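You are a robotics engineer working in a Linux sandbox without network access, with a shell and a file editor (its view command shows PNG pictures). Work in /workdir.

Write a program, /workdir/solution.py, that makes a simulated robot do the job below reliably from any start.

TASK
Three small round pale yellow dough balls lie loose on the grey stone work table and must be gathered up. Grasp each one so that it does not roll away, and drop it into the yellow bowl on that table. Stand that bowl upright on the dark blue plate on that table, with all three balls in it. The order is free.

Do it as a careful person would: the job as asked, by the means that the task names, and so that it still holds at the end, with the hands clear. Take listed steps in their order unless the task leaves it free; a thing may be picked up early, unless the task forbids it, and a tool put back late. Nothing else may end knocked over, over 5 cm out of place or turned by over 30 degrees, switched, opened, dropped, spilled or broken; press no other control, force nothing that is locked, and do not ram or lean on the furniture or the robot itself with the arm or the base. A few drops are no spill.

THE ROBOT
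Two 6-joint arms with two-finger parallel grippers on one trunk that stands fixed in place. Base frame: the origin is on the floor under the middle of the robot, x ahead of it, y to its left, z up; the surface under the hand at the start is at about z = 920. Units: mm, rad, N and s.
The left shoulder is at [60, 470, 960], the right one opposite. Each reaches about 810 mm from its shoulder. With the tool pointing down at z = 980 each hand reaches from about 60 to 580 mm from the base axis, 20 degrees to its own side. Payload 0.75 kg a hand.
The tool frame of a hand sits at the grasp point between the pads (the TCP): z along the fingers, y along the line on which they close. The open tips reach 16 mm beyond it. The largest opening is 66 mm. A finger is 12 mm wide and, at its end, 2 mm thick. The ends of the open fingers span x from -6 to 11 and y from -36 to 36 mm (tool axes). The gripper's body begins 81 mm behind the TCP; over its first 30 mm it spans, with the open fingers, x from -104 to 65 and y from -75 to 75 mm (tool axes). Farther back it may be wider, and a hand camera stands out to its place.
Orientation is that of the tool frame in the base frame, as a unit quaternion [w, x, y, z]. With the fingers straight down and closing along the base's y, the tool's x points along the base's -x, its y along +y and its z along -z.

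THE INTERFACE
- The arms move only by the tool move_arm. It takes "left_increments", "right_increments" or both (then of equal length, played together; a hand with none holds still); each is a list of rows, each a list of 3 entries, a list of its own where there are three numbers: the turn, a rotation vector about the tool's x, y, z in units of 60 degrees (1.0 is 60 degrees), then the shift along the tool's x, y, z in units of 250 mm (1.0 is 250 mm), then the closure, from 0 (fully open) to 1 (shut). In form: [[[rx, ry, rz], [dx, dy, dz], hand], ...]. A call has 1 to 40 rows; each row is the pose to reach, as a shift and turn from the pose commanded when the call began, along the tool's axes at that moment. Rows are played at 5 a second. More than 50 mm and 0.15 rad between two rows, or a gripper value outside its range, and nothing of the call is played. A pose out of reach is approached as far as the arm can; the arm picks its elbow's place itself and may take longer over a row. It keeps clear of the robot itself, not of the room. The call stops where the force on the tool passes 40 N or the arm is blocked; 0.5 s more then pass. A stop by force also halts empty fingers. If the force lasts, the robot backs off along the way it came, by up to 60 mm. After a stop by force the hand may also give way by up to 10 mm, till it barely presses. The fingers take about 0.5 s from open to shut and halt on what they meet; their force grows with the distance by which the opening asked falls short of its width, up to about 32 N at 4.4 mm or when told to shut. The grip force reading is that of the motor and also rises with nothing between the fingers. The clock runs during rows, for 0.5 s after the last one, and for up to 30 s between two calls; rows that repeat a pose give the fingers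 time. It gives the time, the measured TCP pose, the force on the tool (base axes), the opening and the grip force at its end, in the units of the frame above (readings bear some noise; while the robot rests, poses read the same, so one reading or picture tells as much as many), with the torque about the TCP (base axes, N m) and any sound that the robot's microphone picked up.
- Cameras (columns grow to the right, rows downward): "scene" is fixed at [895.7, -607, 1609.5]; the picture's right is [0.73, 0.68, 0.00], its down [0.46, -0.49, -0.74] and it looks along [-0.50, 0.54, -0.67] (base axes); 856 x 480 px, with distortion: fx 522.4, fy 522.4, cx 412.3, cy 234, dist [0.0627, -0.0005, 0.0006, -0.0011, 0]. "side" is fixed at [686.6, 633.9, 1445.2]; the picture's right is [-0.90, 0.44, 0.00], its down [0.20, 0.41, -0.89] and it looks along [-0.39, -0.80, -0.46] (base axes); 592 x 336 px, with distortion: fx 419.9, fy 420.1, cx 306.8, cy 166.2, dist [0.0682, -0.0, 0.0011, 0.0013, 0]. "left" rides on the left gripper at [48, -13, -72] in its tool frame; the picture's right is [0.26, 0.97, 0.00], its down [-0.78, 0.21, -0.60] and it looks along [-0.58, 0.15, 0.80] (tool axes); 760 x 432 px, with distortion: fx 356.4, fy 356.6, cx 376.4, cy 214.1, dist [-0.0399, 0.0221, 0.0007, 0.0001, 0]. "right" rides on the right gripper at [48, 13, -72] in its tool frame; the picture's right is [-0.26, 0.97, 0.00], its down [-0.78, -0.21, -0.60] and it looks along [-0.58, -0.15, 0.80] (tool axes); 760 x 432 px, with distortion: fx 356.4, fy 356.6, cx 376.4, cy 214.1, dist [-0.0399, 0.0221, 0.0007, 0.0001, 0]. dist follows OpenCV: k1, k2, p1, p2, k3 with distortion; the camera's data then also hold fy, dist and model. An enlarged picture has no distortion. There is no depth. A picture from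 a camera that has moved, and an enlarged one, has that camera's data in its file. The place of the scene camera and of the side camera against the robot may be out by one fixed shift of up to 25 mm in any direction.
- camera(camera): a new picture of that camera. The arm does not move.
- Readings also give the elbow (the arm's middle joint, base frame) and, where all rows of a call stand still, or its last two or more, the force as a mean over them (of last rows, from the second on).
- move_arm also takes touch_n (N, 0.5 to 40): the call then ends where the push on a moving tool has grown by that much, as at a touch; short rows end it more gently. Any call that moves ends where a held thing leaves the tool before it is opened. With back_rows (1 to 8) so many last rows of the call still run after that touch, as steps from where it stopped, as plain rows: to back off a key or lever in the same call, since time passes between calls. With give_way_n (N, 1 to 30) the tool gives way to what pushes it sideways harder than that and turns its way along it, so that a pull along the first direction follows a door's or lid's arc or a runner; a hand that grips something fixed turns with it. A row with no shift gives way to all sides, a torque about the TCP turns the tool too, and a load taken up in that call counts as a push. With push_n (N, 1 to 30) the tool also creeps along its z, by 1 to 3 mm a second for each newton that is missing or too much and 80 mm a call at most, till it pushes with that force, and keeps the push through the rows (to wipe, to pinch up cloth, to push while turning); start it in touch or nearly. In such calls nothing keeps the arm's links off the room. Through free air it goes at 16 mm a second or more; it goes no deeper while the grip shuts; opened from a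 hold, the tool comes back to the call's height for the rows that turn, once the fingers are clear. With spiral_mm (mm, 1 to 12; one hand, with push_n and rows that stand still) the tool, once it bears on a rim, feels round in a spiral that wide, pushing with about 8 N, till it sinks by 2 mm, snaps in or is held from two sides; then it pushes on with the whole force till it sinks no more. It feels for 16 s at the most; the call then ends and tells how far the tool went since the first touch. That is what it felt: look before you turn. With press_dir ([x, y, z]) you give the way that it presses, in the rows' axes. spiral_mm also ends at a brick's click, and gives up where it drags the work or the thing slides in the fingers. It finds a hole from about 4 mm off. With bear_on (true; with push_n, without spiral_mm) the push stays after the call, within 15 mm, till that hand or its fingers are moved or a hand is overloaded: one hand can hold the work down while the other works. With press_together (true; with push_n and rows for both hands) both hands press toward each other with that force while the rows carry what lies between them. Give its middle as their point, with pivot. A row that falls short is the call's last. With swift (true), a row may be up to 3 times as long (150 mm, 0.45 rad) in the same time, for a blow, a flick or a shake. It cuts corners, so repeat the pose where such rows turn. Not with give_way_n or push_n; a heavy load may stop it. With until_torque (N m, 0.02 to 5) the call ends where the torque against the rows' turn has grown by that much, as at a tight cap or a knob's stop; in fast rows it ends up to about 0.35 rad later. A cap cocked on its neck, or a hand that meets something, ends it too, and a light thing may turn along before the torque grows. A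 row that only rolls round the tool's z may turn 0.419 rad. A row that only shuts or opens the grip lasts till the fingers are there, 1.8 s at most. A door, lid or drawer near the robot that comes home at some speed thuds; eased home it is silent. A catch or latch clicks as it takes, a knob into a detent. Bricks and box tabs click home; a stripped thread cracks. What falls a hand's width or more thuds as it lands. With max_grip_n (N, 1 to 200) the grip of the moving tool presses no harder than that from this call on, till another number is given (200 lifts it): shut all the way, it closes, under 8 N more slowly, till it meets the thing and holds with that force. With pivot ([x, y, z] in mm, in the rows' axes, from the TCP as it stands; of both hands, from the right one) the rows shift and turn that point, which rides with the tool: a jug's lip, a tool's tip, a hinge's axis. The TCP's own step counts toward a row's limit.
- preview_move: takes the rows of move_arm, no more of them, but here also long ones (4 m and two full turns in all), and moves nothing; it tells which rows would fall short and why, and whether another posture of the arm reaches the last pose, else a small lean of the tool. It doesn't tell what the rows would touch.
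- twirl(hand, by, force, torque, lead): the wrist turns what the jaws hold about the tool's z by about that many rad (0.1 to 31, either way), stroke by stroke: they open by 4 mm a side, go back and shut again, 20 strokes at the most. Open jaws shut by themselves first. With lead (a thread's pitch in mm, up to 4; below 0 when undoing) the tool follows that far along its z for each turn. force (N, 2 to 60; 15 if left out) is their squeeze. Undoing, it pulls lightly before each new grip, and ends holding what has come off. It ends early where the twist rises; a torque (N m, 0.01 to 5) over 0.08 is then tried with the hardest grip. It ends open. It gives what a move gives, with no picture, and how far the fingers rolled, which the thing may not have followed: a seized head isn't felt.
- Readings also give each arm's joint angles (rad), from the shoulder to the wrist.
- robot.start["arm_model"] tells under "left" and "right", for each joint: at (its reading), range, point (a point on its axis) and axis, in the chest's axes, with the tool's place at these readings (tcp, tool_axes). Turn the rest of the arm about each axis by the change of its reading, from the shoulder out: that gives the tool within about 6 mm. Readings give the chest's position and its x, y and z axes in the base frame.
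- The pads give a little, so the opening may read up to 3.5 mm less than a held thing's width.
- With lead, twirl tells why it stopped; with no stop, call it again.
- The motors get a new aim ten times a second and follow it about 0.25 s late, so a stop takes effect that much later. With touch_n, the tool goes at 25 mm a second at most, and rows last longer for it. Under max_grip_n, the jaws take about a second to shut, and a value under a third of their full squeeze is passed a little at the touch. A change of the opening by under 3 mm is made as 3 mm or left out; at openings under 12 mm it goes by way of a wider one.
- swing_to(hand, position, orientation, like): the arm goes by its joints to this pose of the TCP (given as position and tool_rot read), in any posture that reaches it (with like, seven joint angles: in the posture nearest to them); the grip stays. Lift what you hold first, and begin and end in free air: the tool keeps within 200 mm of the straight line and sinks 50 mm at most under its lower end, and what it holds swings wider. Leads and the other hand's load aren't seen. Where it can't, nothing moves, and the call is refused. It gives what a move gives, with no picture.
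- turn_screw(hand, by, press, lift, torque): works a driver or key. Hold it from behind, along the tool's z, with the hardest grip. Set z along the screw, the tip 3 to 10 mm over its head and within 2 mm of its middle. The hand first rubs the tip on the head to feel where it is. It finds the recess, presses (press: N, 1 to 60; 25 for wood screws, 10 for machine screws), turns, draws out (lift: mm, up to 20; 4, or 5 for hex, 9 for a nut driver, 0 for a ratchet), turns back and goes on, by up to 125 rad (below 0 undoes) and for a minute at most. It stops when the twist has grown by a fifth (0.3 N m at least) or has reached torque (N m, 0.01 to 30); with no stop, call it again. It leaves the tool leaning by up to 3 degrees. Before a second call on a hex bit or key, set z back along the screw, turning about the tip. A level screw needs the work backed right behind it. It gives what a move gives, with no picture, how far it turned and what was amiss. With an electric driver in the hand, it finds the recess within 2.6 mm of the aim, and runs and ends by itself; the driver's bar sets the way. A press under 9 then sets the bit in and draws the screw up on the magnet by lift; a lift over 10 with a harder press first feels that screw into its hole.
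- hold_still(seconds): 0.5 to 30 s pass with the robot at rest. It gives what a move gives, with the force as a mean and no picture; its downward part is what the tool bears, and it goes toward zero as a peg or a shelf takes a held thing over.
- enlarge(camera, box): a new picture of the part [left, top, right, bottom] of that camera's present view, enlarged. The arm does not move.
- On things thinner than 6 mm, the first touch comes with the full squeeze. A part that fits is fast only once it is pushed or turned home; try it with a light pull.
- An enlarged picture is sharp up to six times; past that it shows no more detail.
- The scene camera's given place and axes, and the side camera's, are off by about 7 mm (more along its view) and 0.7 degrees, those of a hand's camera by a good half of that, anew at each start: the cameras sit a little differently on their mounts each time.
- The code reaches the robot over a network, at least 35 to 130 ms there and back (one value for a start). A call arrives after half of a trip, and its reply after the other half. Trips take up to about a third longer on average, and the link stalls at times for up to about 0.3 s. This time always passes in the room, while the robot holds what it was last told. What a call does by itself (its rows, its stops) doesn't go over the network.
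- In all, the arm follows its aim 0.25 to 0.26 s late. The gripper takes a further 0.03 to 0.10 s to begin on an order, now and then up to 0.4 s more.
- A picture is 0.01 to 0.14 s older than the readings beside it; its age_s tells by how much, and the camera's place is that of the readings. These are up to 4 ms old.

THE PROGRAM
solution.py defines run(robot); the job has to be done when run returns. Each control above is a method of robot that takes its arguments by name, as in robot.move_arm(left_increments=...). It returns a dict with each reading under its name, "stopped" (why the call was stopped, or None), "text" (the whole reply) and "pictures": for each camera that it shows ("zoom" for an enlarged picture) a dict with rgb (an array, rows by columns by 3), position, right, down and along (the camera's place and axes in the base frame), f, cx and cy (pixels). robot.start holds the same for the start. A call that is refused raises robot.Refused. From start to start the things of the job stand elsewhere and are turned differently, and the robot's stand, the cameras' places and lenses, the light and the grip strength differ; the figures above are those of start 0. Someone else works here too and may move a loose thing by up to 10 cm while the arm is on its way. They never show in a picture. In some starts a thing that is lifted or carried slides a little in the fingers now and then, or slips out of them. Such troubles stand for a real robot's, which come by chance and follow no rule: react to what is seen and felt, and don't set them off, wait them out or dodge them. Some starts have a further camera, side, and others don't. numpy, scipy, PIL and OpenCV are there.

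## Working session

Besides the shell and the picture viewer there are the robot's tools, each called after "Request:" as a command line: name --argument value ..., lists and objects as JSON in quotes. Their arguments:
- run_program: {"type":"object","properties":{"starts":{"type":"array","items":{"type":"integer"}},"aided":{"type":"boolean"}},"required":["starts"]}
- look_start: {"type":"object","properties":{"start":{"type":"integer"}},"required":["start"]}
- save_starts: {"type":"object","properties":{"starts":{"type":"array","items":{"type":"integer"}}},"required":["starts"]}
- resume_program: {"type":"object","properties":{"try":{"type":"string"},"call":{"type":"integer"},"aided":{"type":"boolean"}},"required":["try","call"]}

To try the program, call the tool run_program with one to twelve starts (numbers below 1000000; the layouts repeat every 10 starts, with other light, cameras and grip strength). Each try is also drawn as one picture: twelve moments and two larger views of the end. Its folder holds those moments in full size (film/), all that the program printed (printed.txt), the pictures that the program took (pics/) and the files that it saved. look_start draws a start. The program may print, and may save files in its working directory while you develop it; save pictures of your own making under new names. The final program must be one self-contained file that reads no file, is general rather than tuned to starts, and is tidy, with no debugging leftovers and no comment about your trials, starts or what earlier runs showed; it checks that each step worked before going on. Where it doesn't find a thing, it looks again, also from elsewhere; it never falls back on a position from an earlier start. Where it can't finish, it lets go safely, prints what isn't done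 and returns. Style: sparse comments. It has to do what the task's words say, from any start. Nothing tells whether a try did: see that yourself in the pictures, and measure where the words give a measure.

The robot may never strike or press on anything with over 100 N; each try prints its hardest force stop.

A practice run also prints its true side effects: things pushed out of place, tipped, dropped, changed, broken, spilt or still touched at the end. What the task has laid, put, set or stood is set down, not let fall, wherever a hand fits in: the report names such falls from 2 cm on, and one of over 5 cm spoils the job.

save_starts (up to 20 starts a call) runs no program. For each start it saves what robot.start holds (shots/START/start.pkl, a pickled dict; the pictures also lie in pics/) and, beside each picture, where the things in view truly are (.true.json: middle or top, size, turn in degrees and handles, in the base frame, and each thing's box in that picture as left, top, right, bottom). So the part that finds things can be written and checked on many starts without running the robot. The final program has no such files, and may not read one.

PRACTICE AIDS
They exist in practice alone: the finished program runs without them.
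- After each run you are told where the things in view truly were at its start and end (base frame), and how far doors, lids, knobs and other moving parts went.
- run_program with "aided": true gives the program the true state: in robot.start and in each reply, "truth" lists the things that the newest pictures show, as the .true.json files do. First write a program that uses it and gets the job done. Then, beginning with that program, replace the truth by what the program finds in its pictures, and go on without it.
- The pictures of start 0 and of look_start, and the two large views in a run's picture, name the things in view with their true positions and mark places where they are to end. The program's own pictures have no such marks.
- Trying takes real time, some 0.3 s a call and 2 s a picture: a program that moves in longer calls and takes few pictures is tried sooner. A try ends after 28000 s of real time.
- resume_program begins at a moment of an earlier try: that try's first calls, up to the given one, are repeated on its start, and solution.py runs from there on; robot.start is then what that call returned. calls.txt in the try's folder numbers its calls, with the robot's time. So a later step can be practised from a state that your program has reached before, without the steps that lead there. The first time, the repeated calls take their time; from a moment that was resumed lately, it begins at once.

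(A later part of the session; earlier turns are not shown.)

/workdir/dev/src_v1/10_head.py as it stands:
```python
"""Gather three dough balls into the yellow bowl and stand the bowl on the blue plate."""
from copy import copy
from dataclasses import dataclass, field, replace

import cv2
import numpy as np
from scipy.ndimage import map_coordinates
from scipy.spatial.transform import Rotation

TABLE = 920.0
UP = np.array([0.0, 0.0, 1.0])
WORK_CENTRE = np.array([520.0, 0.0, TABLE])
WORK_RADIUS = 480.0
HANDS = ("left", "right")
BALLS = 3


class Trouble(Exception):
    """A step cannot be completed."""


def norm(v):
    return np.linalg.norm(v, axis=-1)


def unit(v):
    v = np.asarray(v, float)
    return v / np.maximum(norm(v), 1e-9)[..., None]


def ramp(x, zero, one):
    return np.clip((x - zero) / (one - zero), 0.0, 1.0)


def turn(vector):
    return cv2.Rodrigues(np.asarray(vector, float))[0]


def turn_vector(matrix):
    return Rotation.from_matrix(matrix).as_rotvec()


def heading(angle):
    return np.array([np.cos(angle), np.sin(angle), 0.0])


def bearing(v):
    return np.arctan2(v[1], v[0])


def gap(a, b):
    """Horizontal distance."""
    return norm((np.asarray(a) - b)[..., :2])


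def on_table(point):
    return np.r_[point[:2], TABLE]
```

```bash
cd /workdir && cat src/10_head.py src/20_vision.py
```

```text
"""Gather three dough balls into the yellow bowl and stand the bowl on the blue plate."""
from contextlib import suppress
from copy import copy
from dataclasses import dataclass, field, replace
from functools import partial

import cv2
import numpy as np
from scipy.ndimage import map_coordinates
from scipy.spatial.transform import Rotation

TABLE = 920.0
UP = np.array([0.0, 0.0, 1.0])
WORK_CENTRE = np.array([520.0, 0.0, TABLE])
WORK_RADIUS = 480.0
HANDS = ("left", "right")
BALLS = 3


class Trouble(Exception):
    """A step cannot be completed."""


def norm(v):
    return np.linalg.norm(v, axis=-1)


def unit(v):
    v = np.asarray(v, float)
    return v / np.maximum(norm(v), 1e-9)[..., None]


def ramp(x, zero, one):
    return np.clip((x - zero) / (one - zero), 0.0, 1.0)


def turn(vector):
    return cv2.Rodrigues(np.asarray(vector, float))[0]


def turn_vector(matrix):
    return Rotation.from_matrix(matrix).as_rotvec()


def heading(angle):
    return np.array([np.cos(angle), np.sin(angle), 0.0])


def bearing(v):
    return np.arctan2(v[1], v[0])


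def gap(a, b):
    """Horizontal distance."""
    return norm((np.asarray(a) - b)[..., :2])


def grid(steps, heights):
    return np.stack(np.meshgrid(steps, steps, heights), axis=-1).reshape(-1, 3).astype(float)


def on_table(point):
    return np.r_[point[:2], TABLE]


# ---------------------------------------------------------------- seeing


@dataclass
class Shape:
    """A round thing, as rings (radius, height) over the middle of its foot."""

    colour: str
    edge: str
    rings: np.ndarray
    oval: float
    detail: int

    @property
    def radius(self):
        return self.rings[:, 0].max()

    @property
    def height(self):
        return self.rings[:, 1].max()


EQUATOR = 14.0
ARC = np.radians(np.linspace(-55, 90, 14))
BALL = Shape("dough", "dough", np.c_[19.8 * np.cos(ARC), EQUATOR + 17.0 * np.sin(ARC)], 0.005, 72)
BOWL = Shape("bowl", "glaze",
             np.array([[41, 0], [50, 9], [58, 19], [65, 33], [70, 47], [73.4, 59], [72.5, 61]]), 0.017, 180)
PLATE = Shape("plate", "plate", np.array([[55, 0], [95.5, 21], [95, 24]]), 0.018, 180)
WALL_SLOPE = np.radians(18)
BOWL_FLOOR = 8.0
PLATE_FLOOR = 11.0
FINGER_END = np.array([[11.9, 9.8, -4.0], [8.2, 0.0, 16.0], [-2.1, 0.0, 16.0], [-5.9, 0.0, -4.0]])


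@dataclass
class Sighting:
    foot: np.ndarray
    up: np.ndarray
    support: float = 0.0
    shown: float = 0.0
    quality: float = 0.0


class View:
    """One picture, with its camera and soft maps of the colours that matter."""

    def __init__(self, picture, shift=0.0, fixed=False, cast=None):
        self.origin = np.array(picture["position"], float) + shift
        self.axes = unit([picture[k] for k in ("right", "down", "along")])
        self.focal = np.array([picture["f"], picture.get("fy", picture["f"])])
        self.centre = np.array([picture["cx"], picture["cy"]])
        self.dist = np.array(picture.get("dist", np.zeros(5)), float)
        self.fixed = fixed
        rgb = cv2.GaussianBlur(np.asarray(picture["rgb"], np.float32), (0, 0), 1.0)
        self.size = np.array(rgb.shape[1::-1])
        self.cast = self.colour_cast(rgb) if cast is None else cast
        r, g, b = np.moveaxis(np.log(rgb + 10) - self.cast, 2, 0)
        yellow, red = g - b, r - g
        gold = yellow - red
        light = rgb.max(axis=2)
        lit = ramp(light, 25, 45)
        faded = 0.05 * ramp(light, 145, 215)
        self.maps = {
            "light": np.log(light + 20),
            "gold": gold,
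            "red": red,
            "dough": ramp(gold + faded, 0.13, 0.25) * ramp(gold, 0.66, 0.50) * ramp(red, -0.10, -0.03)
            * ramp(red, 0.45, 0.33) * lit,
            "bowl": ramp(gold, 0.25, 0.55) * ramp(yellow, 0.50, 0.85) * ramp(red, 0.0, 0.10),
            "glaze": ramp(gold, 0.10, 0.34) * ramp(red, -0.05, 0.03) * lit,
            "plate": ramp(yellow, 0.08, -0.20) * ramp(gold, 0.10, -0.02),
            "stone": ramp(gold, 0.26, 0.18) * ramp(red, 0.26, 0.20) * ramp(yellow, -0.2, -0.1) * lit,
            "hidden": ramp(light, 52, 32) * ramp(yellow, -0.12, -0.02) * ramp(yellow, 0.44, 0.32),
        }

    def colour_cast(self, rgb):
        """By how much the stone of the table is off its usual colour."""
        pixels = self.project(WORK_CENTRE + grid(np.arange(-240, 241, 8), [0]))
        columns, rows = pixels[self.covers(pixels)].astype(int).T
        r, g, b = np.log(rgb[rows, columns] + 10).T
        red, gold = r - g - 0.08, 2 * g - r - b - 0.08
        stone = (g > 4.2) & (np.abs(red) < 0.14) & (np.abs(gold) < 0.11)
        if stone.sum() < 40:
            return np.zeros(3)
        return np.array([np.median(red[stone]), 0, -np.median((red + gold)[stone])])

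    def project(self, points):
        local = (points - self.origin) @ self.axes.T
        ahead = local[..., 2:] > 5
        xy = np.clip(local[..., :2] / np.where(ahead, local[..., 2:], 1), -3, 3)
        x, y = xy[..., 0], xy[..., 1]
        k1, k2, p1, p2 = self.dist[:4]
        r2 = x * x + y * y
        bent = xy * (1 + k1 * r2 + k2 * r2 * r2)[..., None] + np.stack(
            [2 * p1 * x * y + p2 * (r2 + 2 * x * x), 2 * p2 * x * y + p1 * (r2 + 2 * y * y)], axis=-1)
        return np.where(ahead, bent * self.focal + self.centre, -1e4)

    def pixel_size(self, points):
        return (points - self.origin) @ self.axes[2] / self.focal[0]

    def covers(self, pixels, margin=1):
        return ((pixels >= margin) & (pixels <= self.size - 1 - margin)).all(axis=-1)

    def sample(self, name, pixels):
        return map_coordinates(self.maps[name], [pixels[..., 1], pixels[..., 0]], order=1, mode="nearest")

    def hidden(self, pixels):
        return np.maximum(self.sample("hidden", pixels), ~self.covers(pixels))

    def yellow_at(self, point):
        return self.sample("glaze", self.project(point + grid([-8, 0, 8], [-5, 5]))).mean() > 0.35

    def region(self, points):
        """The part of the picture that the hull of these points covers."""
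        pixels = self.project(points)
        pixels = np.clip(pixels[pixels[:, 0] > -9e3], -3e3, 3e3).astype(np.int32)
        mask = np.zeros(self.size[::-1], np.uint8)
        return cv2.fillConvexPoly(mask, cv2.convexHull(pixels), 1) if len(pixels) > 2 else mask

    def silhouette(self, shape, foot, grow, up=UP):
        points, normals = self.outline(shape, foot, up, 40)
        return self.region(points + normals * grow)

    def without(self, mask):
        """This view with a part of it left out of account."""
        view = copy(self)
        view.maps = dict(self.maps, hidden=np.maximum(self.maps["hidden"], mask))
        return view

    def outline(self, shape, feet, up, count):
        """Points of the silhouette, and the normals of the sight planes that touch it there."""
        feet = feet[..., None, :]
        sight = unit(feet + up * shape.height / 2 - self.origin)
        across = unit(np.cross(sight, up + 0.01 * self.axes[1]))
        steep = np.minimum(np.abs(sight @ up), 1)[..., None]
        aspect = np.minimum(1, steep + np.sqrt(1 - steep ** 2) * shape.height / (2 * shape.radius))
        angle = np.linspace(0, 2 * np.pi, count, endpoint=False)[:, None]
        normals = spokes = unit(across * aspect * np.cos(angle) + np.cross(sight, across) * np.sin(angle))
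        for _ in range(3):
            rise = normals @ up
            flat = normals - rise[..., None] * up
            ring = shape.rings[(np.stack([norm(flat), rise], axis=-1) @ shape.rings.T).argmax(axis=-1)]
            points = feet + unit(flat) * ring[..., :1] + up * ring[..., 1:]
            rays = points - self.origin
            lean = (rays * spokes).sum(-1) / np.maximum((rays * sight).sum(-1), 1)
            normals = unit(spokes - sight * lean[..., None])
        return points, normals

    def search(self, shape, around, reach, most):
        """The places near a given one where the picture looks most like the shape, best first."""
        feet = around + grid(np.arange(-reach, reach + 1, max(3.0, shape.radius / 9, reach / 130)), [0])
        middles = feet + UP * shape.height / 2
        probes = np.array([heading(2.4 * k) * np.sqrt((k + 1) / 12) for k in range(10)]) * shape.radius
        keep = self.covers(self.project(middles), -self.size[1] / 3) & (gap(feet, around) <= reach)
        keep &= self.sample(shape.colour, self.project(middles[:, None] + probes)).max(axis=1) > 0.5
        feet, middles = feet[keep], middles[keep, None]
        if not len(feet):
            return []
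        points, normals = self.outline(shape, feet, UP, 20 if len(feet) > 500 else 60)
        band = 3.0 + shape.radius / 12
        inner, outer, core = (self.project(p) for p in (
            points - normals * band, points + normals * band, (points + 1.5 * middles) / 2.5))
        clear = 1 - np.maximum(self.hidden(inner), self.hidden(outer))
        edge = self.sample(shape.colour, inner) - self.sample(shape.colour, outer)
        filled = np.maximum(self.sample(shape.colour, core), self.hidden(core)).mean(axis=1)
        score = (edge * clear).mean(axis=1) / (0.7 * clear.mean(axis=1) + 0.3) * (0.5 + 0.5 * filled)
        places = []
        while len(places) < most and score.max() > 0.18:
            places.append(feet[score.argmax()])
            score[gap(feet, places[-1]) < 1.2 * shape.radius] = 0
        return places

    def edges(self, shape, foot, up, width):
        """Where the shape's colour ends, sought across its expected silhouette, and how much of that is in view."""
        points, normals = self.outline(shape, foot, up, shape.detail)
        offsets = np.linspace(-width, width, 41)
        pixels = self.project(points[:, None] + normals[:, None] * offsets[:, None])
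        colour, hidden = self.sample(shape.edge, pixels), self.hidden(pixels)
        if shape is not BALL:
            glare = ramp(self.sample("light", pixels), 5.2, 5.4)
            colour = np.maximum(colour, glare * np.maximum.accumulate(colour[:, ::-1], axis=1)[:, ::-1])
        kernel = np.r_[np.ones(6), 0, -np.ones(6)] / 6
        step = np.array([np.correlate(row, kernel) for row in colour])
        best = step.argmax(axis=1)
        rows, window = np.arange(len(best))[:, None], best[:, None] + np.arange(13)
        levels = colour[rows, window]
        high, low = levels[:, :3].mean(axis=1), levels[:, -3:].mean(axis=1)
        share = np.clip((levels.mean(axis=1) - low) / np.maximum(high - low, 0.1), 0, 1)
        shift = offsets[best] + (13 * share - 0.5) * width / 20
        found = (hidden[rows, window].mean(axis=1) < 0.25) & (step.max(axis=1) > 0.35)
        return points[found], normals[found], shift[found], (found | (hidden[:, 14:27].mean(axis=1) < 0.25)).mean()

    def fit(self, shape, start, slack=12.0, lean=0.05, stray=50.0, up=UP):
        """Fit the silhouette, starting from a pose that may be off in height (slack), tilt (lean) and place (stray)."""
        foot, tilt, oval = np.array(start, float), np.zeros(3), np.zeros(2)
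        pixel = self.pixel_size(foot)
        noise = max(0.45, 0.6 * pixel, shape.radius / 110)
        prior = 1 / np.array([stray, stray, slack, lean, lean, shape.oval, shape.oval])
        for share in (3.0, 2.0, 1.5, 1.0, 1.0, 1.0):
            axis = unit(up + tilt)
            width = max(share * (2.5 + shape.radius / 18), 7 * pixel)
            points, normals, shift, shown = self.edges(shape, foot, axis, width)
            if len(shift) < 12:
                return None
            arms = points - foot
            angle = 2 * np.arctan2(normals[:, 1], normals[:, 0])
            bulge = np.c_[np.cos(angle), np.sin(angle)] * (gap(normals, 0) * gap(arms, 0))[:, None]
            rock = normals[:, :2] * arms[:, 2:] - arms[:, :2] * normals[:, 2:]
            design, wanted = np.c_[normals, rock, bulge], shift - bulge @ oval
            pull = prior * np.r_[start - foot, -tilt[:2], -oval]
            # Glossy walls lose their colour when seen edge-on, so rims count for more.
            trust = np.where((shape is BALL) | (arms @ axis > 0.8 * shape.height), 1.0, 0.4)
            weight = np.ones(len(shift))
            for _ in range(6):
                scale = trust * weight / (noise * np.sqrt(shape.detail / 18))
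                system = np.vstack([design * scale[:, None], np.diag(prior)])
                change = np.linalg.lstsq(system, np.r_[wanted * scale, pull], rcond=None)[0]
                miss = trust * (wanted - design @ change) / noise
                weight = 1 / (1 + (miss / (1.5 * share)) ** 2)
            foot, oval = foot + change[:3], oval + change[5:]
            tilt[:2] += change[3:5]
        return Sighting(foot, unit(up + tilt), (np.abs(miss) < 2.5).sum() / shape.detail, shown)

    def quality(self, shape, seen):
        """How far the colours in and around a fitted silhouette bear it out, from 0 to 1."""
        points, normals = self.outline(shape, seen.foot, seen.up, 48)
        middle = seen.foot + seen.up * shape.height / 2
        core = self.project(np.vstack([middle + (points - middle) * share for share in (0.3, 0.6, 0.82)]))
        ring = self.project(np.vstack([points + normals * 8, points + normals * 15]))
        inside, outside = 1 - self.hidden(core), 1 - self.hidden(ring)
        if seen.support < 0.2 or inside.mean() < 0.12 or outside.mean() < 0.2:
            return 0.0
        filled = np.average(self.sample(shape.edge, core), weights=inside)
        spill = np.average(self.sample(shape.colour, ring), weights=outside)
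        agrees = min(1.0, seen.support / max(outside.mean(), 0.4))
        if shape is not BALL:
            return agrees * ramp(filled, 0.3, 0.75) * ramp(spill, 0.45, 0.1)
        stone, glaze, plate = (np.average(self.sample(name, ring), weights=outside)
                               for name in ("stone", "bowl", "plate"))
        ground = ramp(stone + plate, 0.2, 0.7) * ramp(glaze, 0.3, 0.03)
        return agrees * ramp(filled, 0.5, 0.9) * np.interp(ground, [0, 1], [0.3 if self.fixed else 0.65, 1])

    def fits(self, shape, places, **priors):
        for place in places:
            seen = self.fit(shape, place, **priors)
            if seen is None or norm(seen.foot - place) > 50:
                continue
            seen.quality = self.quality(shape, seen)
            if self.fixed:
                # From afar the known height of the table tells the distance better than the size does.
                ray = seen.foot + UP * shape.height * 0.7 - self.origin
                seen.foot = seen.foot + ray * (place[2] - seen.foot[2]) / ray[2]
            yield seen

    def sightings(self, shape, around, reach, most, **priors):
        """Things of this shape near a place, the most convincing first."""
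        distinct = []
        fits = self.fits(shape, self.search(shape, around, reach, most), **priors)
        for seen in sorted(fits, key=lambda seen: -seen.quality):
            if seen.quality > 0.3 and all(gap(seen.foot, s.foot) > 1.5 * shape.radius for s in distinct):
                distinct.append(seen)
        return distinct

    def find(self, shape, around, reach, **priors):
        found = [seen for seen in self.sightings(shape, around, reach, 3, **priors) if seen.quality > 0.42]
        return max(found, key=lambda seen: seen.quality - gap(seen.foot, around) / (2 * reach), default=None)

    def glimpse(self, shape, around, reach, **priors):
        """A thing that is known to be about, of which little may show."""
        places = [around] + self.search(shape, around, reach, 2)
        found = [seen for seen in self.fits(shape, places, **{"slack": 5.0, "stray": 12.0} | priors)
                 if seen.support > max(0.08, 0.5 * seen.shown) and gap(seen.foot, around) < reach + 10]
        return max(found, key=lambda seen: seen.support * (1 - gap(seen.foot, around) / (4 * reach)), default=None)

    def contents(self, bowl):
        """The balls in the bowl, from its foot; unlike glare they have sharp edges and an even colour."""
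        mouth = self.region(bowl + UP * BOWL.height + [heading(angle) * 67 for angle in np.arange(0, 6.3, 0.2)])

        def share(values, points):
            pixels = self.project(points)
            shown = map_coordinates(mouth, [pixels[..., 1], pixels[..., 0]], order=0)
            return (values * shown).sum(axis=1) / np.maximum(shown.sum(axis=1), 0.55 * shown.shape[1])

        spots = grid(np.arange(-46, 47, 2), [BOWL_FLOOR, BOWL_FLOOR + 20])
        spots = spots[gap(spots, 0) < 46]
        middles = (bowl + spots + UP * BALL.height / 2)[:, None]
        points, normals = self.outline(BALL, bowl + spots, UP, 24)
        across = points[:, :, None] + normals[:, :, None] * np.arange(-6, 7, 1.5)[:, None]
        light = self.sample("light", self.project(across))
        steps = light[..., :-2] - light[..., 2:]
        sharp = np.abs(steps[..., 2:-2] - (steps[..., :-4] + steps[..., 4:]) / 2).max(axis=-1)
        core = np.hstack([middles + (points - middles) * part for part in (0.2, 0.5, 0.75)])
        gold = self.sample("gold", self.project(core))
        usual = np.percentile(gold, 35, axis=1, keepdims=True)
        even = ramp(np.abs(gold - usual), 0.12, 0.05) * ramp(usual, 0.1, 0.2) * ramp(usual, 0.7, 0.55)
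        score = share(ramp(sharp, 0.03, 0.10), points) * share(even, core)
        pixels, balls = self.project(middles[:, 0]), []
        while len(balls) < BALLS and score.max() > 0.66:
            balls.append(spots[score.argmax()])
            score[norm(pixels - pixels[score.argmax()]) * self.pixel_size(bowl) < 26] = 0
        return balls

    def sag(self, foot, up, pinch):
        """By how much a bowl that is pinched at its rim hangs lower than in this pose."""
        evidence = (self.maps["glaze"] - 0.4) * (1 - self.maps["hidden"])
        down = -UP - heading(bearing(pinch - foot)) * np.tan(WALL_SLOPE)
        return max(range(-20, 45, 2), key=lambda sag: (evidence * self.silhouette(BOWL, foot + down * sag, 0, up)).sum())

    def mount_error(self, position, axes, opening):
        """How far a hand camera sits from its stated place, by where the finger ends appear."""
        points, normals = [], []
        for side in (-1, 1):
            corners = position + ((FINGER_END + [0, opening / 2, 0]) * [1, side, 1]) @ axes.T
            pixels = self.project(corners)
            for i in range(3):
                normal = unit((pixels[i + 1] - pixels[i])[::-1] * [1, -1])
                normal *= np.sign(normal @ (pixels[i] + pixels[i + 1] - 2 * pixels.mean(axis=0)))
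                points.append(np.linspace(corners[i], corners[i + 1], 12)[1:-1])
                normals.append(np.tile(normal, (10, 1)))
        points, normals = np.vstack(points), np.vstack(normals)
        shift = np.zeros(3)
        for span, step, band in ((13.5, 1.5, 5.0), (2.0, 0.5, 2.5), (0.75, 0.25, 1.2)):
            steps = np.arange(-span, span + 0.01, step)
            shifts = shift + grid(steps, steps)
            pixels = self.project(points - (shifts @ axes.T)[:, None])
            contrast = self.sample("light", pixels + band * normals) - self.sample("light", pixels - band * normals)
            best = np.tanh(contrast / 0.7).mean(axis=1).argmax()
            shift = shifts[best]
        sharp = (contrast[best] > 0.12).reshape(6, 10).mean(axis=1)
        return shift if sharp.min() >= 0.5 and sharp.mean() > 0.85 else None


class Clutter:
    """The other things on the table, as one picture shows them: bright tall ones and smooth flat ones."""

    def __init__(self, view, known):
        self.view = view = copy(view)
        maps, pixel = view.maps, view.pixel_size(WORK_CENTRE)
        grain = cv2.GaussianBlur(np.abs(maps["light"] - cv2.GaussianBlur(maps["light"], (0, 0), 2)), (0, 0), 2)
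        stone = maps["stone"] > 0.5
        table = stone & (view.silhouette(PLATE, WORK_CENTRE, 100) > 0)
        usual = np.percentile(grain[table], 60) if table.any() else 0.0
        masks = {"tall": ((maps["gold"] > 0.42) & (maps["hidden"] < 0.5), 10),
                 "flat": (stone & (grain < 0.45 * usual) & (maps["gold"] < 0.1), 35)}
        other = sum((view.silhouette(shape, foot, 6) for shape, foot in known), np.zeros_like(stone)) == 0
        view.maps = {}
        for name, (mask, least) in masks.items():
            disc = cv2.getStructuringElement(cv2.MORPH_ELLIPSE, (max(3, int(least / pixel)),) * 2)
            mask = cv2.morphologyEx((mask & other).astype(np.uint8), cv2.MORPH_OPEN, disc)
            view.maps[name] = cv2.distanceTransform(1 - mask, cv2.DIST_L2, 5)

    def nearness(self, name, points, within):
        pixels = self.view.project(points)
        distance = self.view.sample(name, pixels) * self.view.pixel_size(points)
        return ramp(distance, within, 0) * self.view.covers(pixels)
```

```bash
cd /workdir && cat src/30_arm.py src/40_plan.py
```

```text
# ---------------------------------------------------------------- moving

OPEN = 66.0
WRIST = 200.0
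EYE = np.array([48.0, 0.0, -72.0])
STRETCH = 595.0
TRAVEL_HEIGHT = TABLE + 230
JOINTS = [0, 1, 3, 4, 5, 6]


def tool_axes(azimuth, tilt):
    """Fingers down, leaning by tilt toward the azimuth, and closing level across it."""
    z = heading(azimuth) * np.sin(tilt) - UP * np.cos(tilt)
    y = heading(azimuth + np.pi / 2)
    return np.column_stack([np.cross(y, z), y, z])


def finger_points(opening, side, depths):
    points = []
    for back in depths:
        wide, thick = min(5 + 0.33 * back, 25), min(2 + 0.49 * back, 42)
        points += [[3 + x, side * (opening / 2 + y), 16 - back]
                   for x in np.linspace(-wide, wide, 3) for y in np.linspace(0, thick, 2 if thick < 16 else 3)]
    return np.array(points)


def gripper_points(opening):
    """Points on the fingers, the rail and both camera housings, in the tool frame."""
    parts = [finger_points(opening, side, range(0, 97, 12)) for side in (-1, 1)]
    for xs, ys, zs in (((-28, 0, 28), np.linspace(-75, 75, 9), (-81, -111)),
                       ((-104, -80, -55), (-22, 0, 22), (-90, -125)),
                       ((42, 54, 65), (-25, -8, 8, 25), (-68, -90))):
        parts.append(np.stack(np.meshgrid(xs, ys, zs), axis=-1).reshape(-1, 3))
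    return np.vstack(parts)


class Link:
    """The robot and its latest readings."""

    def __init__(self, robot):
        self.robot = robot
        self.readings = robot.start

    def move(self, **arguments):
        try:
            self.readings = self.robot.move_arm(**arguments)
        except self.robot.Refused as refusal:
            raise Trouble(f"a move was refused ({refusal})") from refusal
        return self.readings

    def picture(self, camera):
        return self.robot.camera(camera=camera)["pictures"][camera]


class Arm:
    """One arm, with its kinematics, its joint friction and its camera."""

    def __init__(self, link, hand):
        self.link, self.hand = link, hand
        start = link.robot.start
        model, chest = start["arm_model"][hand], np.array(start["chest position"])
        self.home = np.array(model["at"])[JOINTS]
        self.limits = np.array(model["range"])[JOINTS]
        self.pivots = np.array(model["point"])[JOINTS] + chest
        self.hinges = unit(np.array(model["axis"])[JOINTS])
        self.tool = np.array(model["tcp"]) + chest, Rotation.from_matrix(np.transpose(model["tool_axes"])).as_matrix()
        self.shoulder = self.pivots[1]
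        self.bias = np.zeros(6)
        self.closure = 1 - min(self.width / OPEN, 1)
        self.aim = self.forward(self.joints + self.lag(self.joints, 0.3))[:2]
        view = View(start["pictures"][hand])
        self.mount, self.casts = view.mount_error(self.position, self.axes, self.width), [view.cast]
        self.parked = False

    @property
    def position(self):
        return np.array(self.link.readings[f"{self.hand}_position"])

    @property
    def axes(self):
        return Rotation.from_quat(np.roll(self.link.readings[f"{self.hand}_tool_rot"], -1)).as_matrix()

    @property
    def width(self):
        return self.link.readings[f"{self.hand}_width"]

    @property
    def low(self):
        return self.position[2] < TRAVEL_HEIGHT - 30

    @property
    def joints(self):
        read = np.array(self.link.readings[f"{self.hand}_joint angles"])[JOINTS]
        solved = self.inverse(self.position, self.axes, read)
        return read if solved is None else solved

    def forward(self, joints):
        axes, shift, hinges, pivots = np.eye(3), np.zeros(3), [], []
        for hinge, pivot, angle in zip(self.hinges, self.pivots, joints - self.home):
            hinges.append(axes @ hinge)
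            pivots.append(axes @ pivot + shift)
            step = turn(hinge * angle)
            shift, axes = shift + axes @ (pivot - step @ pivot), axes @ step
        position = axes @ self.tool[0] + shift
        return position, axes @ self.tool[1], np.c_[np.cross(hinges, position - pivots), hinges].T

    def inverse(self, position, axes, joints):
        joints = np.array(joints)
        for _ in range(40):
            at, turned, jacobian = self.forward(joints)
            error = np.r_[position - at, turn_vector(axes @ turned.T)]
            if norm(error[:3]) < 0.01 and norm(error[3:]) < 1e-4:
                inside = (joints > self.limits[:, 0] + 0.02) & (joints < self.limits[:, 1] - 0.02)
                return joints if inside.all() else None
            step = np.linalg.lstsq(jacobian, error, rcond=None)[0]
            joints += step * min(1, 0.3 / np.abs(step).max())
            joints[2] = max(joints[2], 0.25)
        return None

    def stretch(self, positions, axes):
        return norm(positions - WRIST * axes[..., 2] - self.shoulder)

    def within_reach(self, position, axes):
        """The position, drawn in toward the shoulder as far as need be."""
        wrist = position - WRIST * axes[:, 2] - self.shoulder
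        excess = gap(wrist, 0) - np.sqrt(max(STRETCH ** 2 - wrist[2] ** 2, 0))
        return position - heading(bearing(wrist)) * max(excess, 0)

    def play(self, joints):
        """Half the dead band of each joint; at the shoulder it grows with the lever."""
        lever = gap(self.forward(joints)[0], self.shoulder)
        return np.array([2.2, 6 + lever / 42, 7.5, 2.2, 2.5, 2.5]) / 1000

    def lag(self, joints, sense):
        """By how much the aim must lead each joint that moves in this sense."""
        play = self.play(joints)
        return self.bias + sense * play - np.array([0, play[1] + 0.003, play[2], 0, 0, 0])

    def follow(self, poses, step=25.0):
        """Pass through the poses on straight lines; False if the robot stopped on the way."""
        first = joints = anchor = self.joints
        aimed = self.inverse(*self.aim, joints)
        sense = np.zeros(6) if aimed is None else np.clip(
            (aimed - joints - self.lag(joints, 0)) / self.play(joints), -1, 1)
        position, axes, aims = self.position, self.axes, []
        for goal, goal_axes in poses:
            goal, swing = self.within_reach(goal, goal_axes), turn_vector(axes.T @ goal_axes)
            count = int(max(1, np.ceil(norm(goal - position) / step), np.ceil(norm(swing) * 250 / step)))
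            for share in np.arange(1, count + 1) / count:
                turned = axes @ turn(swing * share)
                solved = self.inverse(self.within_reach(position + (goal - position) * share, turned), turned, joints)
                if solved is None:
                    continue
                joints = solved
                moving = np.abs(joints - anchor) > 0.002
                sense, anchor = np.where(moving, np.sign(joints - anchor), sense), np.where(moving, joints, anchor)
                aims.append(self.forward(joints + self.lag(joints, sense))[:2])
            position, axes = goal, goal_axes
        if solved is None:
            raise Trouble(f"a pose is beyond the joints of the {self.hand} arm")
        self.parked = False
        if not self.send(aims + aims[-1:]):
            return False
        reached = self.joints
        driven = (np.abs(joints - first) > 0.002) | (np.abs(joints - reached) > 0.003)
        self.bias = np.clip(self.bias + 0.7 * driven * (joints - reached), -0.06, 0.06)
        return True

    def send(self, aims, **options):
        """Play the aims as rows; False if the robot stopped for good."""
        retries = 4
        while aims:
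            dense = [self.aim]
            for position, axes in aims:
                last, last_axes = dense[-1]
                swing = turn_vector(last_axes.T @ axes)
                count = int(max(norm(position - last) / 45, norm(swing) / 0.14)) + 1
                dense += [(last + (position - last) * k / count, last_axes @ turn(swing * k / count))
                          for k in range(1, count + 1)]
            (origin, frame), batch, before = self.aim, dense[1:41], self.position
            rows = [[(turn_vector(frame.T @ axes) / (np.pi / 3)).tolist(),
                     (frame.T @ (position - origin) / 250).tolist(), self.closure] for position, axes in batch]
            stop = self.link.move(**{f"{self.hand}_increments": rows}, **options)["stopped"]
            self.aim, aims = batch[-1], dense[41:]
            if stop:
                self.aim = self.position, self.axes
                # Near full stretch the joints' friction alone can read as a push.
                doubtful = "force" in stop and self.stretch(*self.aim) > 550 and norm(self.position - before) > 2
                if not (doubtful and retries):
                    print(f"The {self.hand} arm stopped: {stop}")
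                    return False
                passed = np.argmin([norm(position - self.position) for position, _ in batch])
                aims, retries = dense[min(passed + 2, len(batch)):], retries - 1
        return True

    def go(self, position, axes, tolerance=4.0, step=20.0, via=()):
        """Move to a pose and work off what friction leaves of the way."""
        position = self.within_reach(position, axes)
        for attempt in range(4):
            if not self.follow([*(via if attempt == 0 else ()), (position, axes)], step):
                raise Trouble(f"the {self.hand} arm was stopped")
            if norm(self.position - position) < tolerance:
                return

    def travel(self, position, axes):
        """Go to a pose by way of the free space over the things."""
        via = []
        if gap(self.position, position) > 120:
            height = max(TRAVEL_HEIGHT, position[2])
            via = [(np.r_[self.position[:2], height], self.axes), (np.r_[position[:2], height], axes)]
        self.go(position, axes, 12.0, 35.0, via)

    def back_out(self, distance, step=15.0):
        self.follow([(self.position - distance * self.axes[:, 2], self.axes)], step)

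    def press_down(self, position, axes):
        """Lower a load onto what lies at or above this height, then stop pushing."""
        bias = self.bias
        self.follow([(position, axes)], 5.0)
        self.bias = bias
        self.send([self.forward(self.joints + self.lag(self.joints, 0))[:2]])

    def set_opening(self, opening, force=200.0):
        """Move the fingers, and wait till they are there or rest on something."""
        self.closure = float(1 - opening / OPEN)
        for _ in range(4):
            before = self.width
            self.send([self.aim] * 2, max_grip_n=force)
            if min(abs(self.width - opening), abs(self.width - before)) < 1.5:
                return

    def look(self):
        picture = self.link.picture(self.hand)
        if self.mount is None and self.width > 50:
            self.mount = View(picture).mount_error(self.position, self.axes, self.width)
        if not self.low:
            self.casts.append(View(picture).cast)
        shift = 0.0 if self.mount is None else self.axes @ self.mount
        view = View(picture, shift, cast=np.median(self.casts, axis=0))
        for side in (-1, 1):
            ends = (FINGER_END + [0, self.width / 2, 0]) * [1, side, 1]
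            ends = np.vstack([ends, ends[[0, 3]] + 2 * (ends[[0, 3]] - ends[[1, 2]])])
            view = view.without(cv2.dilate(view.region(self.position + ends @ self.axes.T), np.ones((7, 7))))
        return view


# ---------------------------------------------------------------- planning

HOLD = np.array([3.0, 0.0, 6.5])
BALL_OPENING = 60.0
RELEASE_OPENING = 50.0
RIM_OPENING = 30.0
PINCH_DEPTH = 27.0
BOWL_LIFT = 42.0


@dataclass
class Plan:
    """A tool pose, given from the foot of the thing that it is meant for."""

    cost: float
    offset: np.ndarray
    axes: np.ndarray


def wall_distance(points, shape, foot):
    local = np.stack([gap(points, foot), points[..., 2] - foot[2]], axis=-1)[..., None, :]
    starts, spans = shape.rings[:-1], np.diff(shape.rings, axis=0)
    share = np.clip(((local - starts) * spans).sum(-1) / (spans ** 2).sum(-1), 0, 1)
    return norm(local - starts - spans * share[..., None]).min(axis=-1)


def approach(standoff):
    """Where the tool is on its way to a ball, in its own axes; farther off it keeps the ball clear of the fingers."""
    return np.array([max(standoff - 60, 0) / 2, 0, -standoff])


def leaning_axes(arm, target, swings, tilts):
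    """Tool axes that lean away from the shoulder, with a small cost for the less natural ones."""
    away = bearing(target - arm.shoulder)
    pairs = np.radians([(swing, tilt) for swing in swings for tilt in tilts])
    axes = np.array([tool_axes(away + swing, tilt) for swing, tilt in pairs])
    return axes, 0.15 * pairs[:, 0] ** 2 + 1.5 * (pairs[:, 1] - 0.2) ** 2


def rim_pose(side, swing, flip, up=UP):
    """The offset and axes for pinching the bowl's wall on one side, swung about the wall's normal."""
    out, along = heading(side), heading(side + np.pi / 2)
    down = -out * np.sin(WALL_SLOPE) - UP * np.cos(WALL_SLOPE)
    y = flip * np.cross(along, down)
    z = down * np.cos(swing) + along * np.sin(swing)
    axes = np.column_stack([np.cross(y, z), y, z])
    lean = turn(np.cross(UP, up))
    tips = out * 71.5 + UP * BOWL.height + down * 5 + z * (PINCH_DEPTH - 5) / np.cos(swing)
    return lean @ (tips - axes @ [3, 0, 14]), lean @ axes


def best_plan(arm, foot, costs, offsets, axes):
    for i in np.argsort(costs)[:20]:
        if np.isfinite(costs[i]) and arm.inverse(foot + offsets[i], axes[i], arm.joints) is not None:
            return Plan(costs[i], offsets[i], axes[i])
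    return None


@dataclass
class World:
    """Where the things are; the balls in the bowl are given from its foot."""

    bowl: np.ndarray = None
    plate: np.ndarray = None
    loose: list = field(default_factory=list)
    inside: list = field(default_factory=list)
    refuted: list = field(default_factory=list)
    mishaps: list = field(default_factory=list)
    bowl_up: np.ndarray = field(default_factory=UP.copy)
    clutter: Clutter = None

    @property
    def served(self):
        return self.bowl is not None and self.plate is not None and gap(self.bowl, self.plate) < 90

    def obstacles(self):
        things = [(BOWL, self.bowl), (PLATE, self.plate)] + [(BALL, ball.foot) for ball in self.loose]
        return [(shape, foot) for shape, foot in things if foot is not None]

    def pose_costs(self, arm, positions, axes, opening, handled=None, lift=0.0):
        """What speaks against each pose and the way into it; infinite where it cannot be had."""
        stretch = arm.stretch(positions + UP * lift, axes)
        costs = np.full(len(positions), np.inf)
        usable = stretch < STRETCH - 2
        if not usable.any():
            return costs
        body = np.vstack([gripper_points(opening) - [0, 0, back] for back in (0, 18, 45)])
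        points = positions[usable, None] + body @ axes[usable].transpose(0, 2, 1)
        height = points[..., 2] - TABLE
        clear = height[:, body[:, 2] < -40].min(axis=1)
        for shape, foot in self.obstacles():
            if shape is not BALL or handled is None or gap(foot, handled) > 25:
                distance = (norm(points - foot - UP * EQUATOR) - BALL.radius if shape is BALL
                            else wall_distance(points, shape, foot))
                clear = np.minimum(clear, distance.min(axis=1))
        cost = np.interp(stretch[usable], [550, 575, STRETCH], [0, 0.9, 3]) + 5 * ramp(clear, 22, 0) ** 2
        cost += 2.0 * (self.clutter.nearness("tall", points, 30) * ramp(height, 200, 150)).max(axis=1)
        cost += 1.5 * (self.clutter.nearness("flat", points, 45) * ramp(height, 35, 20)).max(axis=1)
        costs[usable] = np.where(clear > 4, cost, np.inf)
        for position, tried in self.mishaps:
            costs += (gap(positions, position) < 120) * ramp((axes * tried).sum(axis=(1, 2)), 2.5, 3)
        return costs

    def plan_grasp(self, arm, foot):
        axes, costs = leaning_axes(arm, foot, range(-90, 91, 15), range(0, 49, 4))
        offsets = UP * EQUATOR - axes @ HOLD
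        costs += self.pose_costs(arm, foot + offsets, axes, BALL_OPENING, handled=foot, lift=10)
        sights = np.linspace(HOLD, [EYE, EYE + approach(120)], 20).reshape(-1, 3)
        sights = (foot + offsets)[:, None] + sights @ axes.transpose(0, 2, 1)
        costs += 1.5 * ramp(wall_distance(sights, BOWL, self.bowl).min(axis=1), 18, 4)
        return best_plan(arm, foot, costs, offsets, axes)

    def plan_release(self, arm):
        """Where to let go of a ball: low over a free part of the bowl's floor."""
        axes, costs = leaning_axes(arm, self.bowl, (-30, 0, 30), range(4, 53, 6))
        away = bearing(self.bowl - arm.shoulder)
        spots = np.array([heading(away + angle) * 20 for angle in np.arange(6) * np.pi / 3])
        crowding = sum((ramp(gap(spots, ball), 45, 0) for ball in self.inside), np.zeros(len(spots)))
        lowest = BOWL_FLOOR + EQUATOR + (BALL.height + 3 if self.inside else 8)
        i, j, rise = (a.ravel() for a in np.meshgrid(range(len(axes)), range(len(spots)), (0, 8, 16, 26, 38)))
        offsets = spots[j] + UP * (lowest + rise)[:, None] - axes[i] @ HOLD
        costs = costs[i] + 2 * crowding[j] + rise / 15
        costs += self.pose_costs(arm, self.bowl + offsets, axes[i], RELEASE_OPENING)
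        return best_plan(arm, self.bowl, costs, offsets, axes[i])

    def stand_poses(self, arm, offsets, axes):
        """Costs and poses on the plate, also with the bowl tipped back about its heel, which gains reach."""
        foot = self.plate + UP * PLATE_FLOOR
        back = heading(bearing(arm.shoulder - foot))
        heel, leans = back * BOWL.rings[0, 0], np.radians([0, 6, 12, 17])
        tips = np.array([turn(np.cross(UP, back) * lean) for lean in leans])
        costs = np.repeat(25 * leans ** 2, len(offsets))
        offsets = (heel + (offsets - heel) @ tips.transpose(0, 2, 1)).reshape(-1, 3)
        axes = (tips[:, None] @ axes).reshape(-1, 3, 3)
        costs += replace(self, bowl=None).pose_costs(arm, foot + offsets, axes, RIM_OPENING, lift=30)
        return costs, offsets, axes

    def plan_rim(self, arm):
        """A pinch of the rim that also serves for standing the bowl on the plate."""
        away = bearing(self.bowl - arm.shoulder)
        choices = np.array([(away + side, swing, flip) for side in np.radians(range(-180, 180, 15))
                            for swing in np.radians(range(-40, 41, 10)) for flip in (-1, 1)])
        offsets, axes = map(np.array, zip(*(rim_pose(*choice, self.bowl_up) for choice in choices)))
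        costs = 4 * choices[:, 1] ** 2 + 0.3 * (1 + axes[:, :, 0] @ heading(away)) ** 2
        for ball in self.inside:
            costs += 2 * ramp(norm(offsets + 16 * axes[:, :, 2] - ball - UP * EQUATOR), 45, 25)
        costs += replace(self, bowl=None).pose_costs(arm, self.bowl + offsets, axes, RIM_OPENING, lift=BOWL_LIFT)
        spin = turn(UP * (bearing(self.plate - arm.shoulder) - away))
        costs += self.stand_poses(arm, offsets @ spin.T, spin @ axes)[0].reshape(-1, len(costs)).min(axis=0)
        return best_plan(arm, self.bowl, costs, offsets, axes)

    def plan_stand(self, arm, grip, origin):
        """How to turn the held bowl on its way to the plate."""
        swings = np.radians(range(-60, 61, 10))
        turned = bearing(self.plate - arm.shoulder) - bearing(origin - arm.shoulder)
        spins = np.array([turn(UP * (turned + swing)) for swing in swings])
        costs, offsets, axes = self.stand_poses(arm, spins @ grip.offset, spins @ grip.axes)
        return best_plan(arm, self.plate + UP * PLATE_FLOOR, costs + np.resize(swings ** 2, len(costs)), offsets, axes)
```

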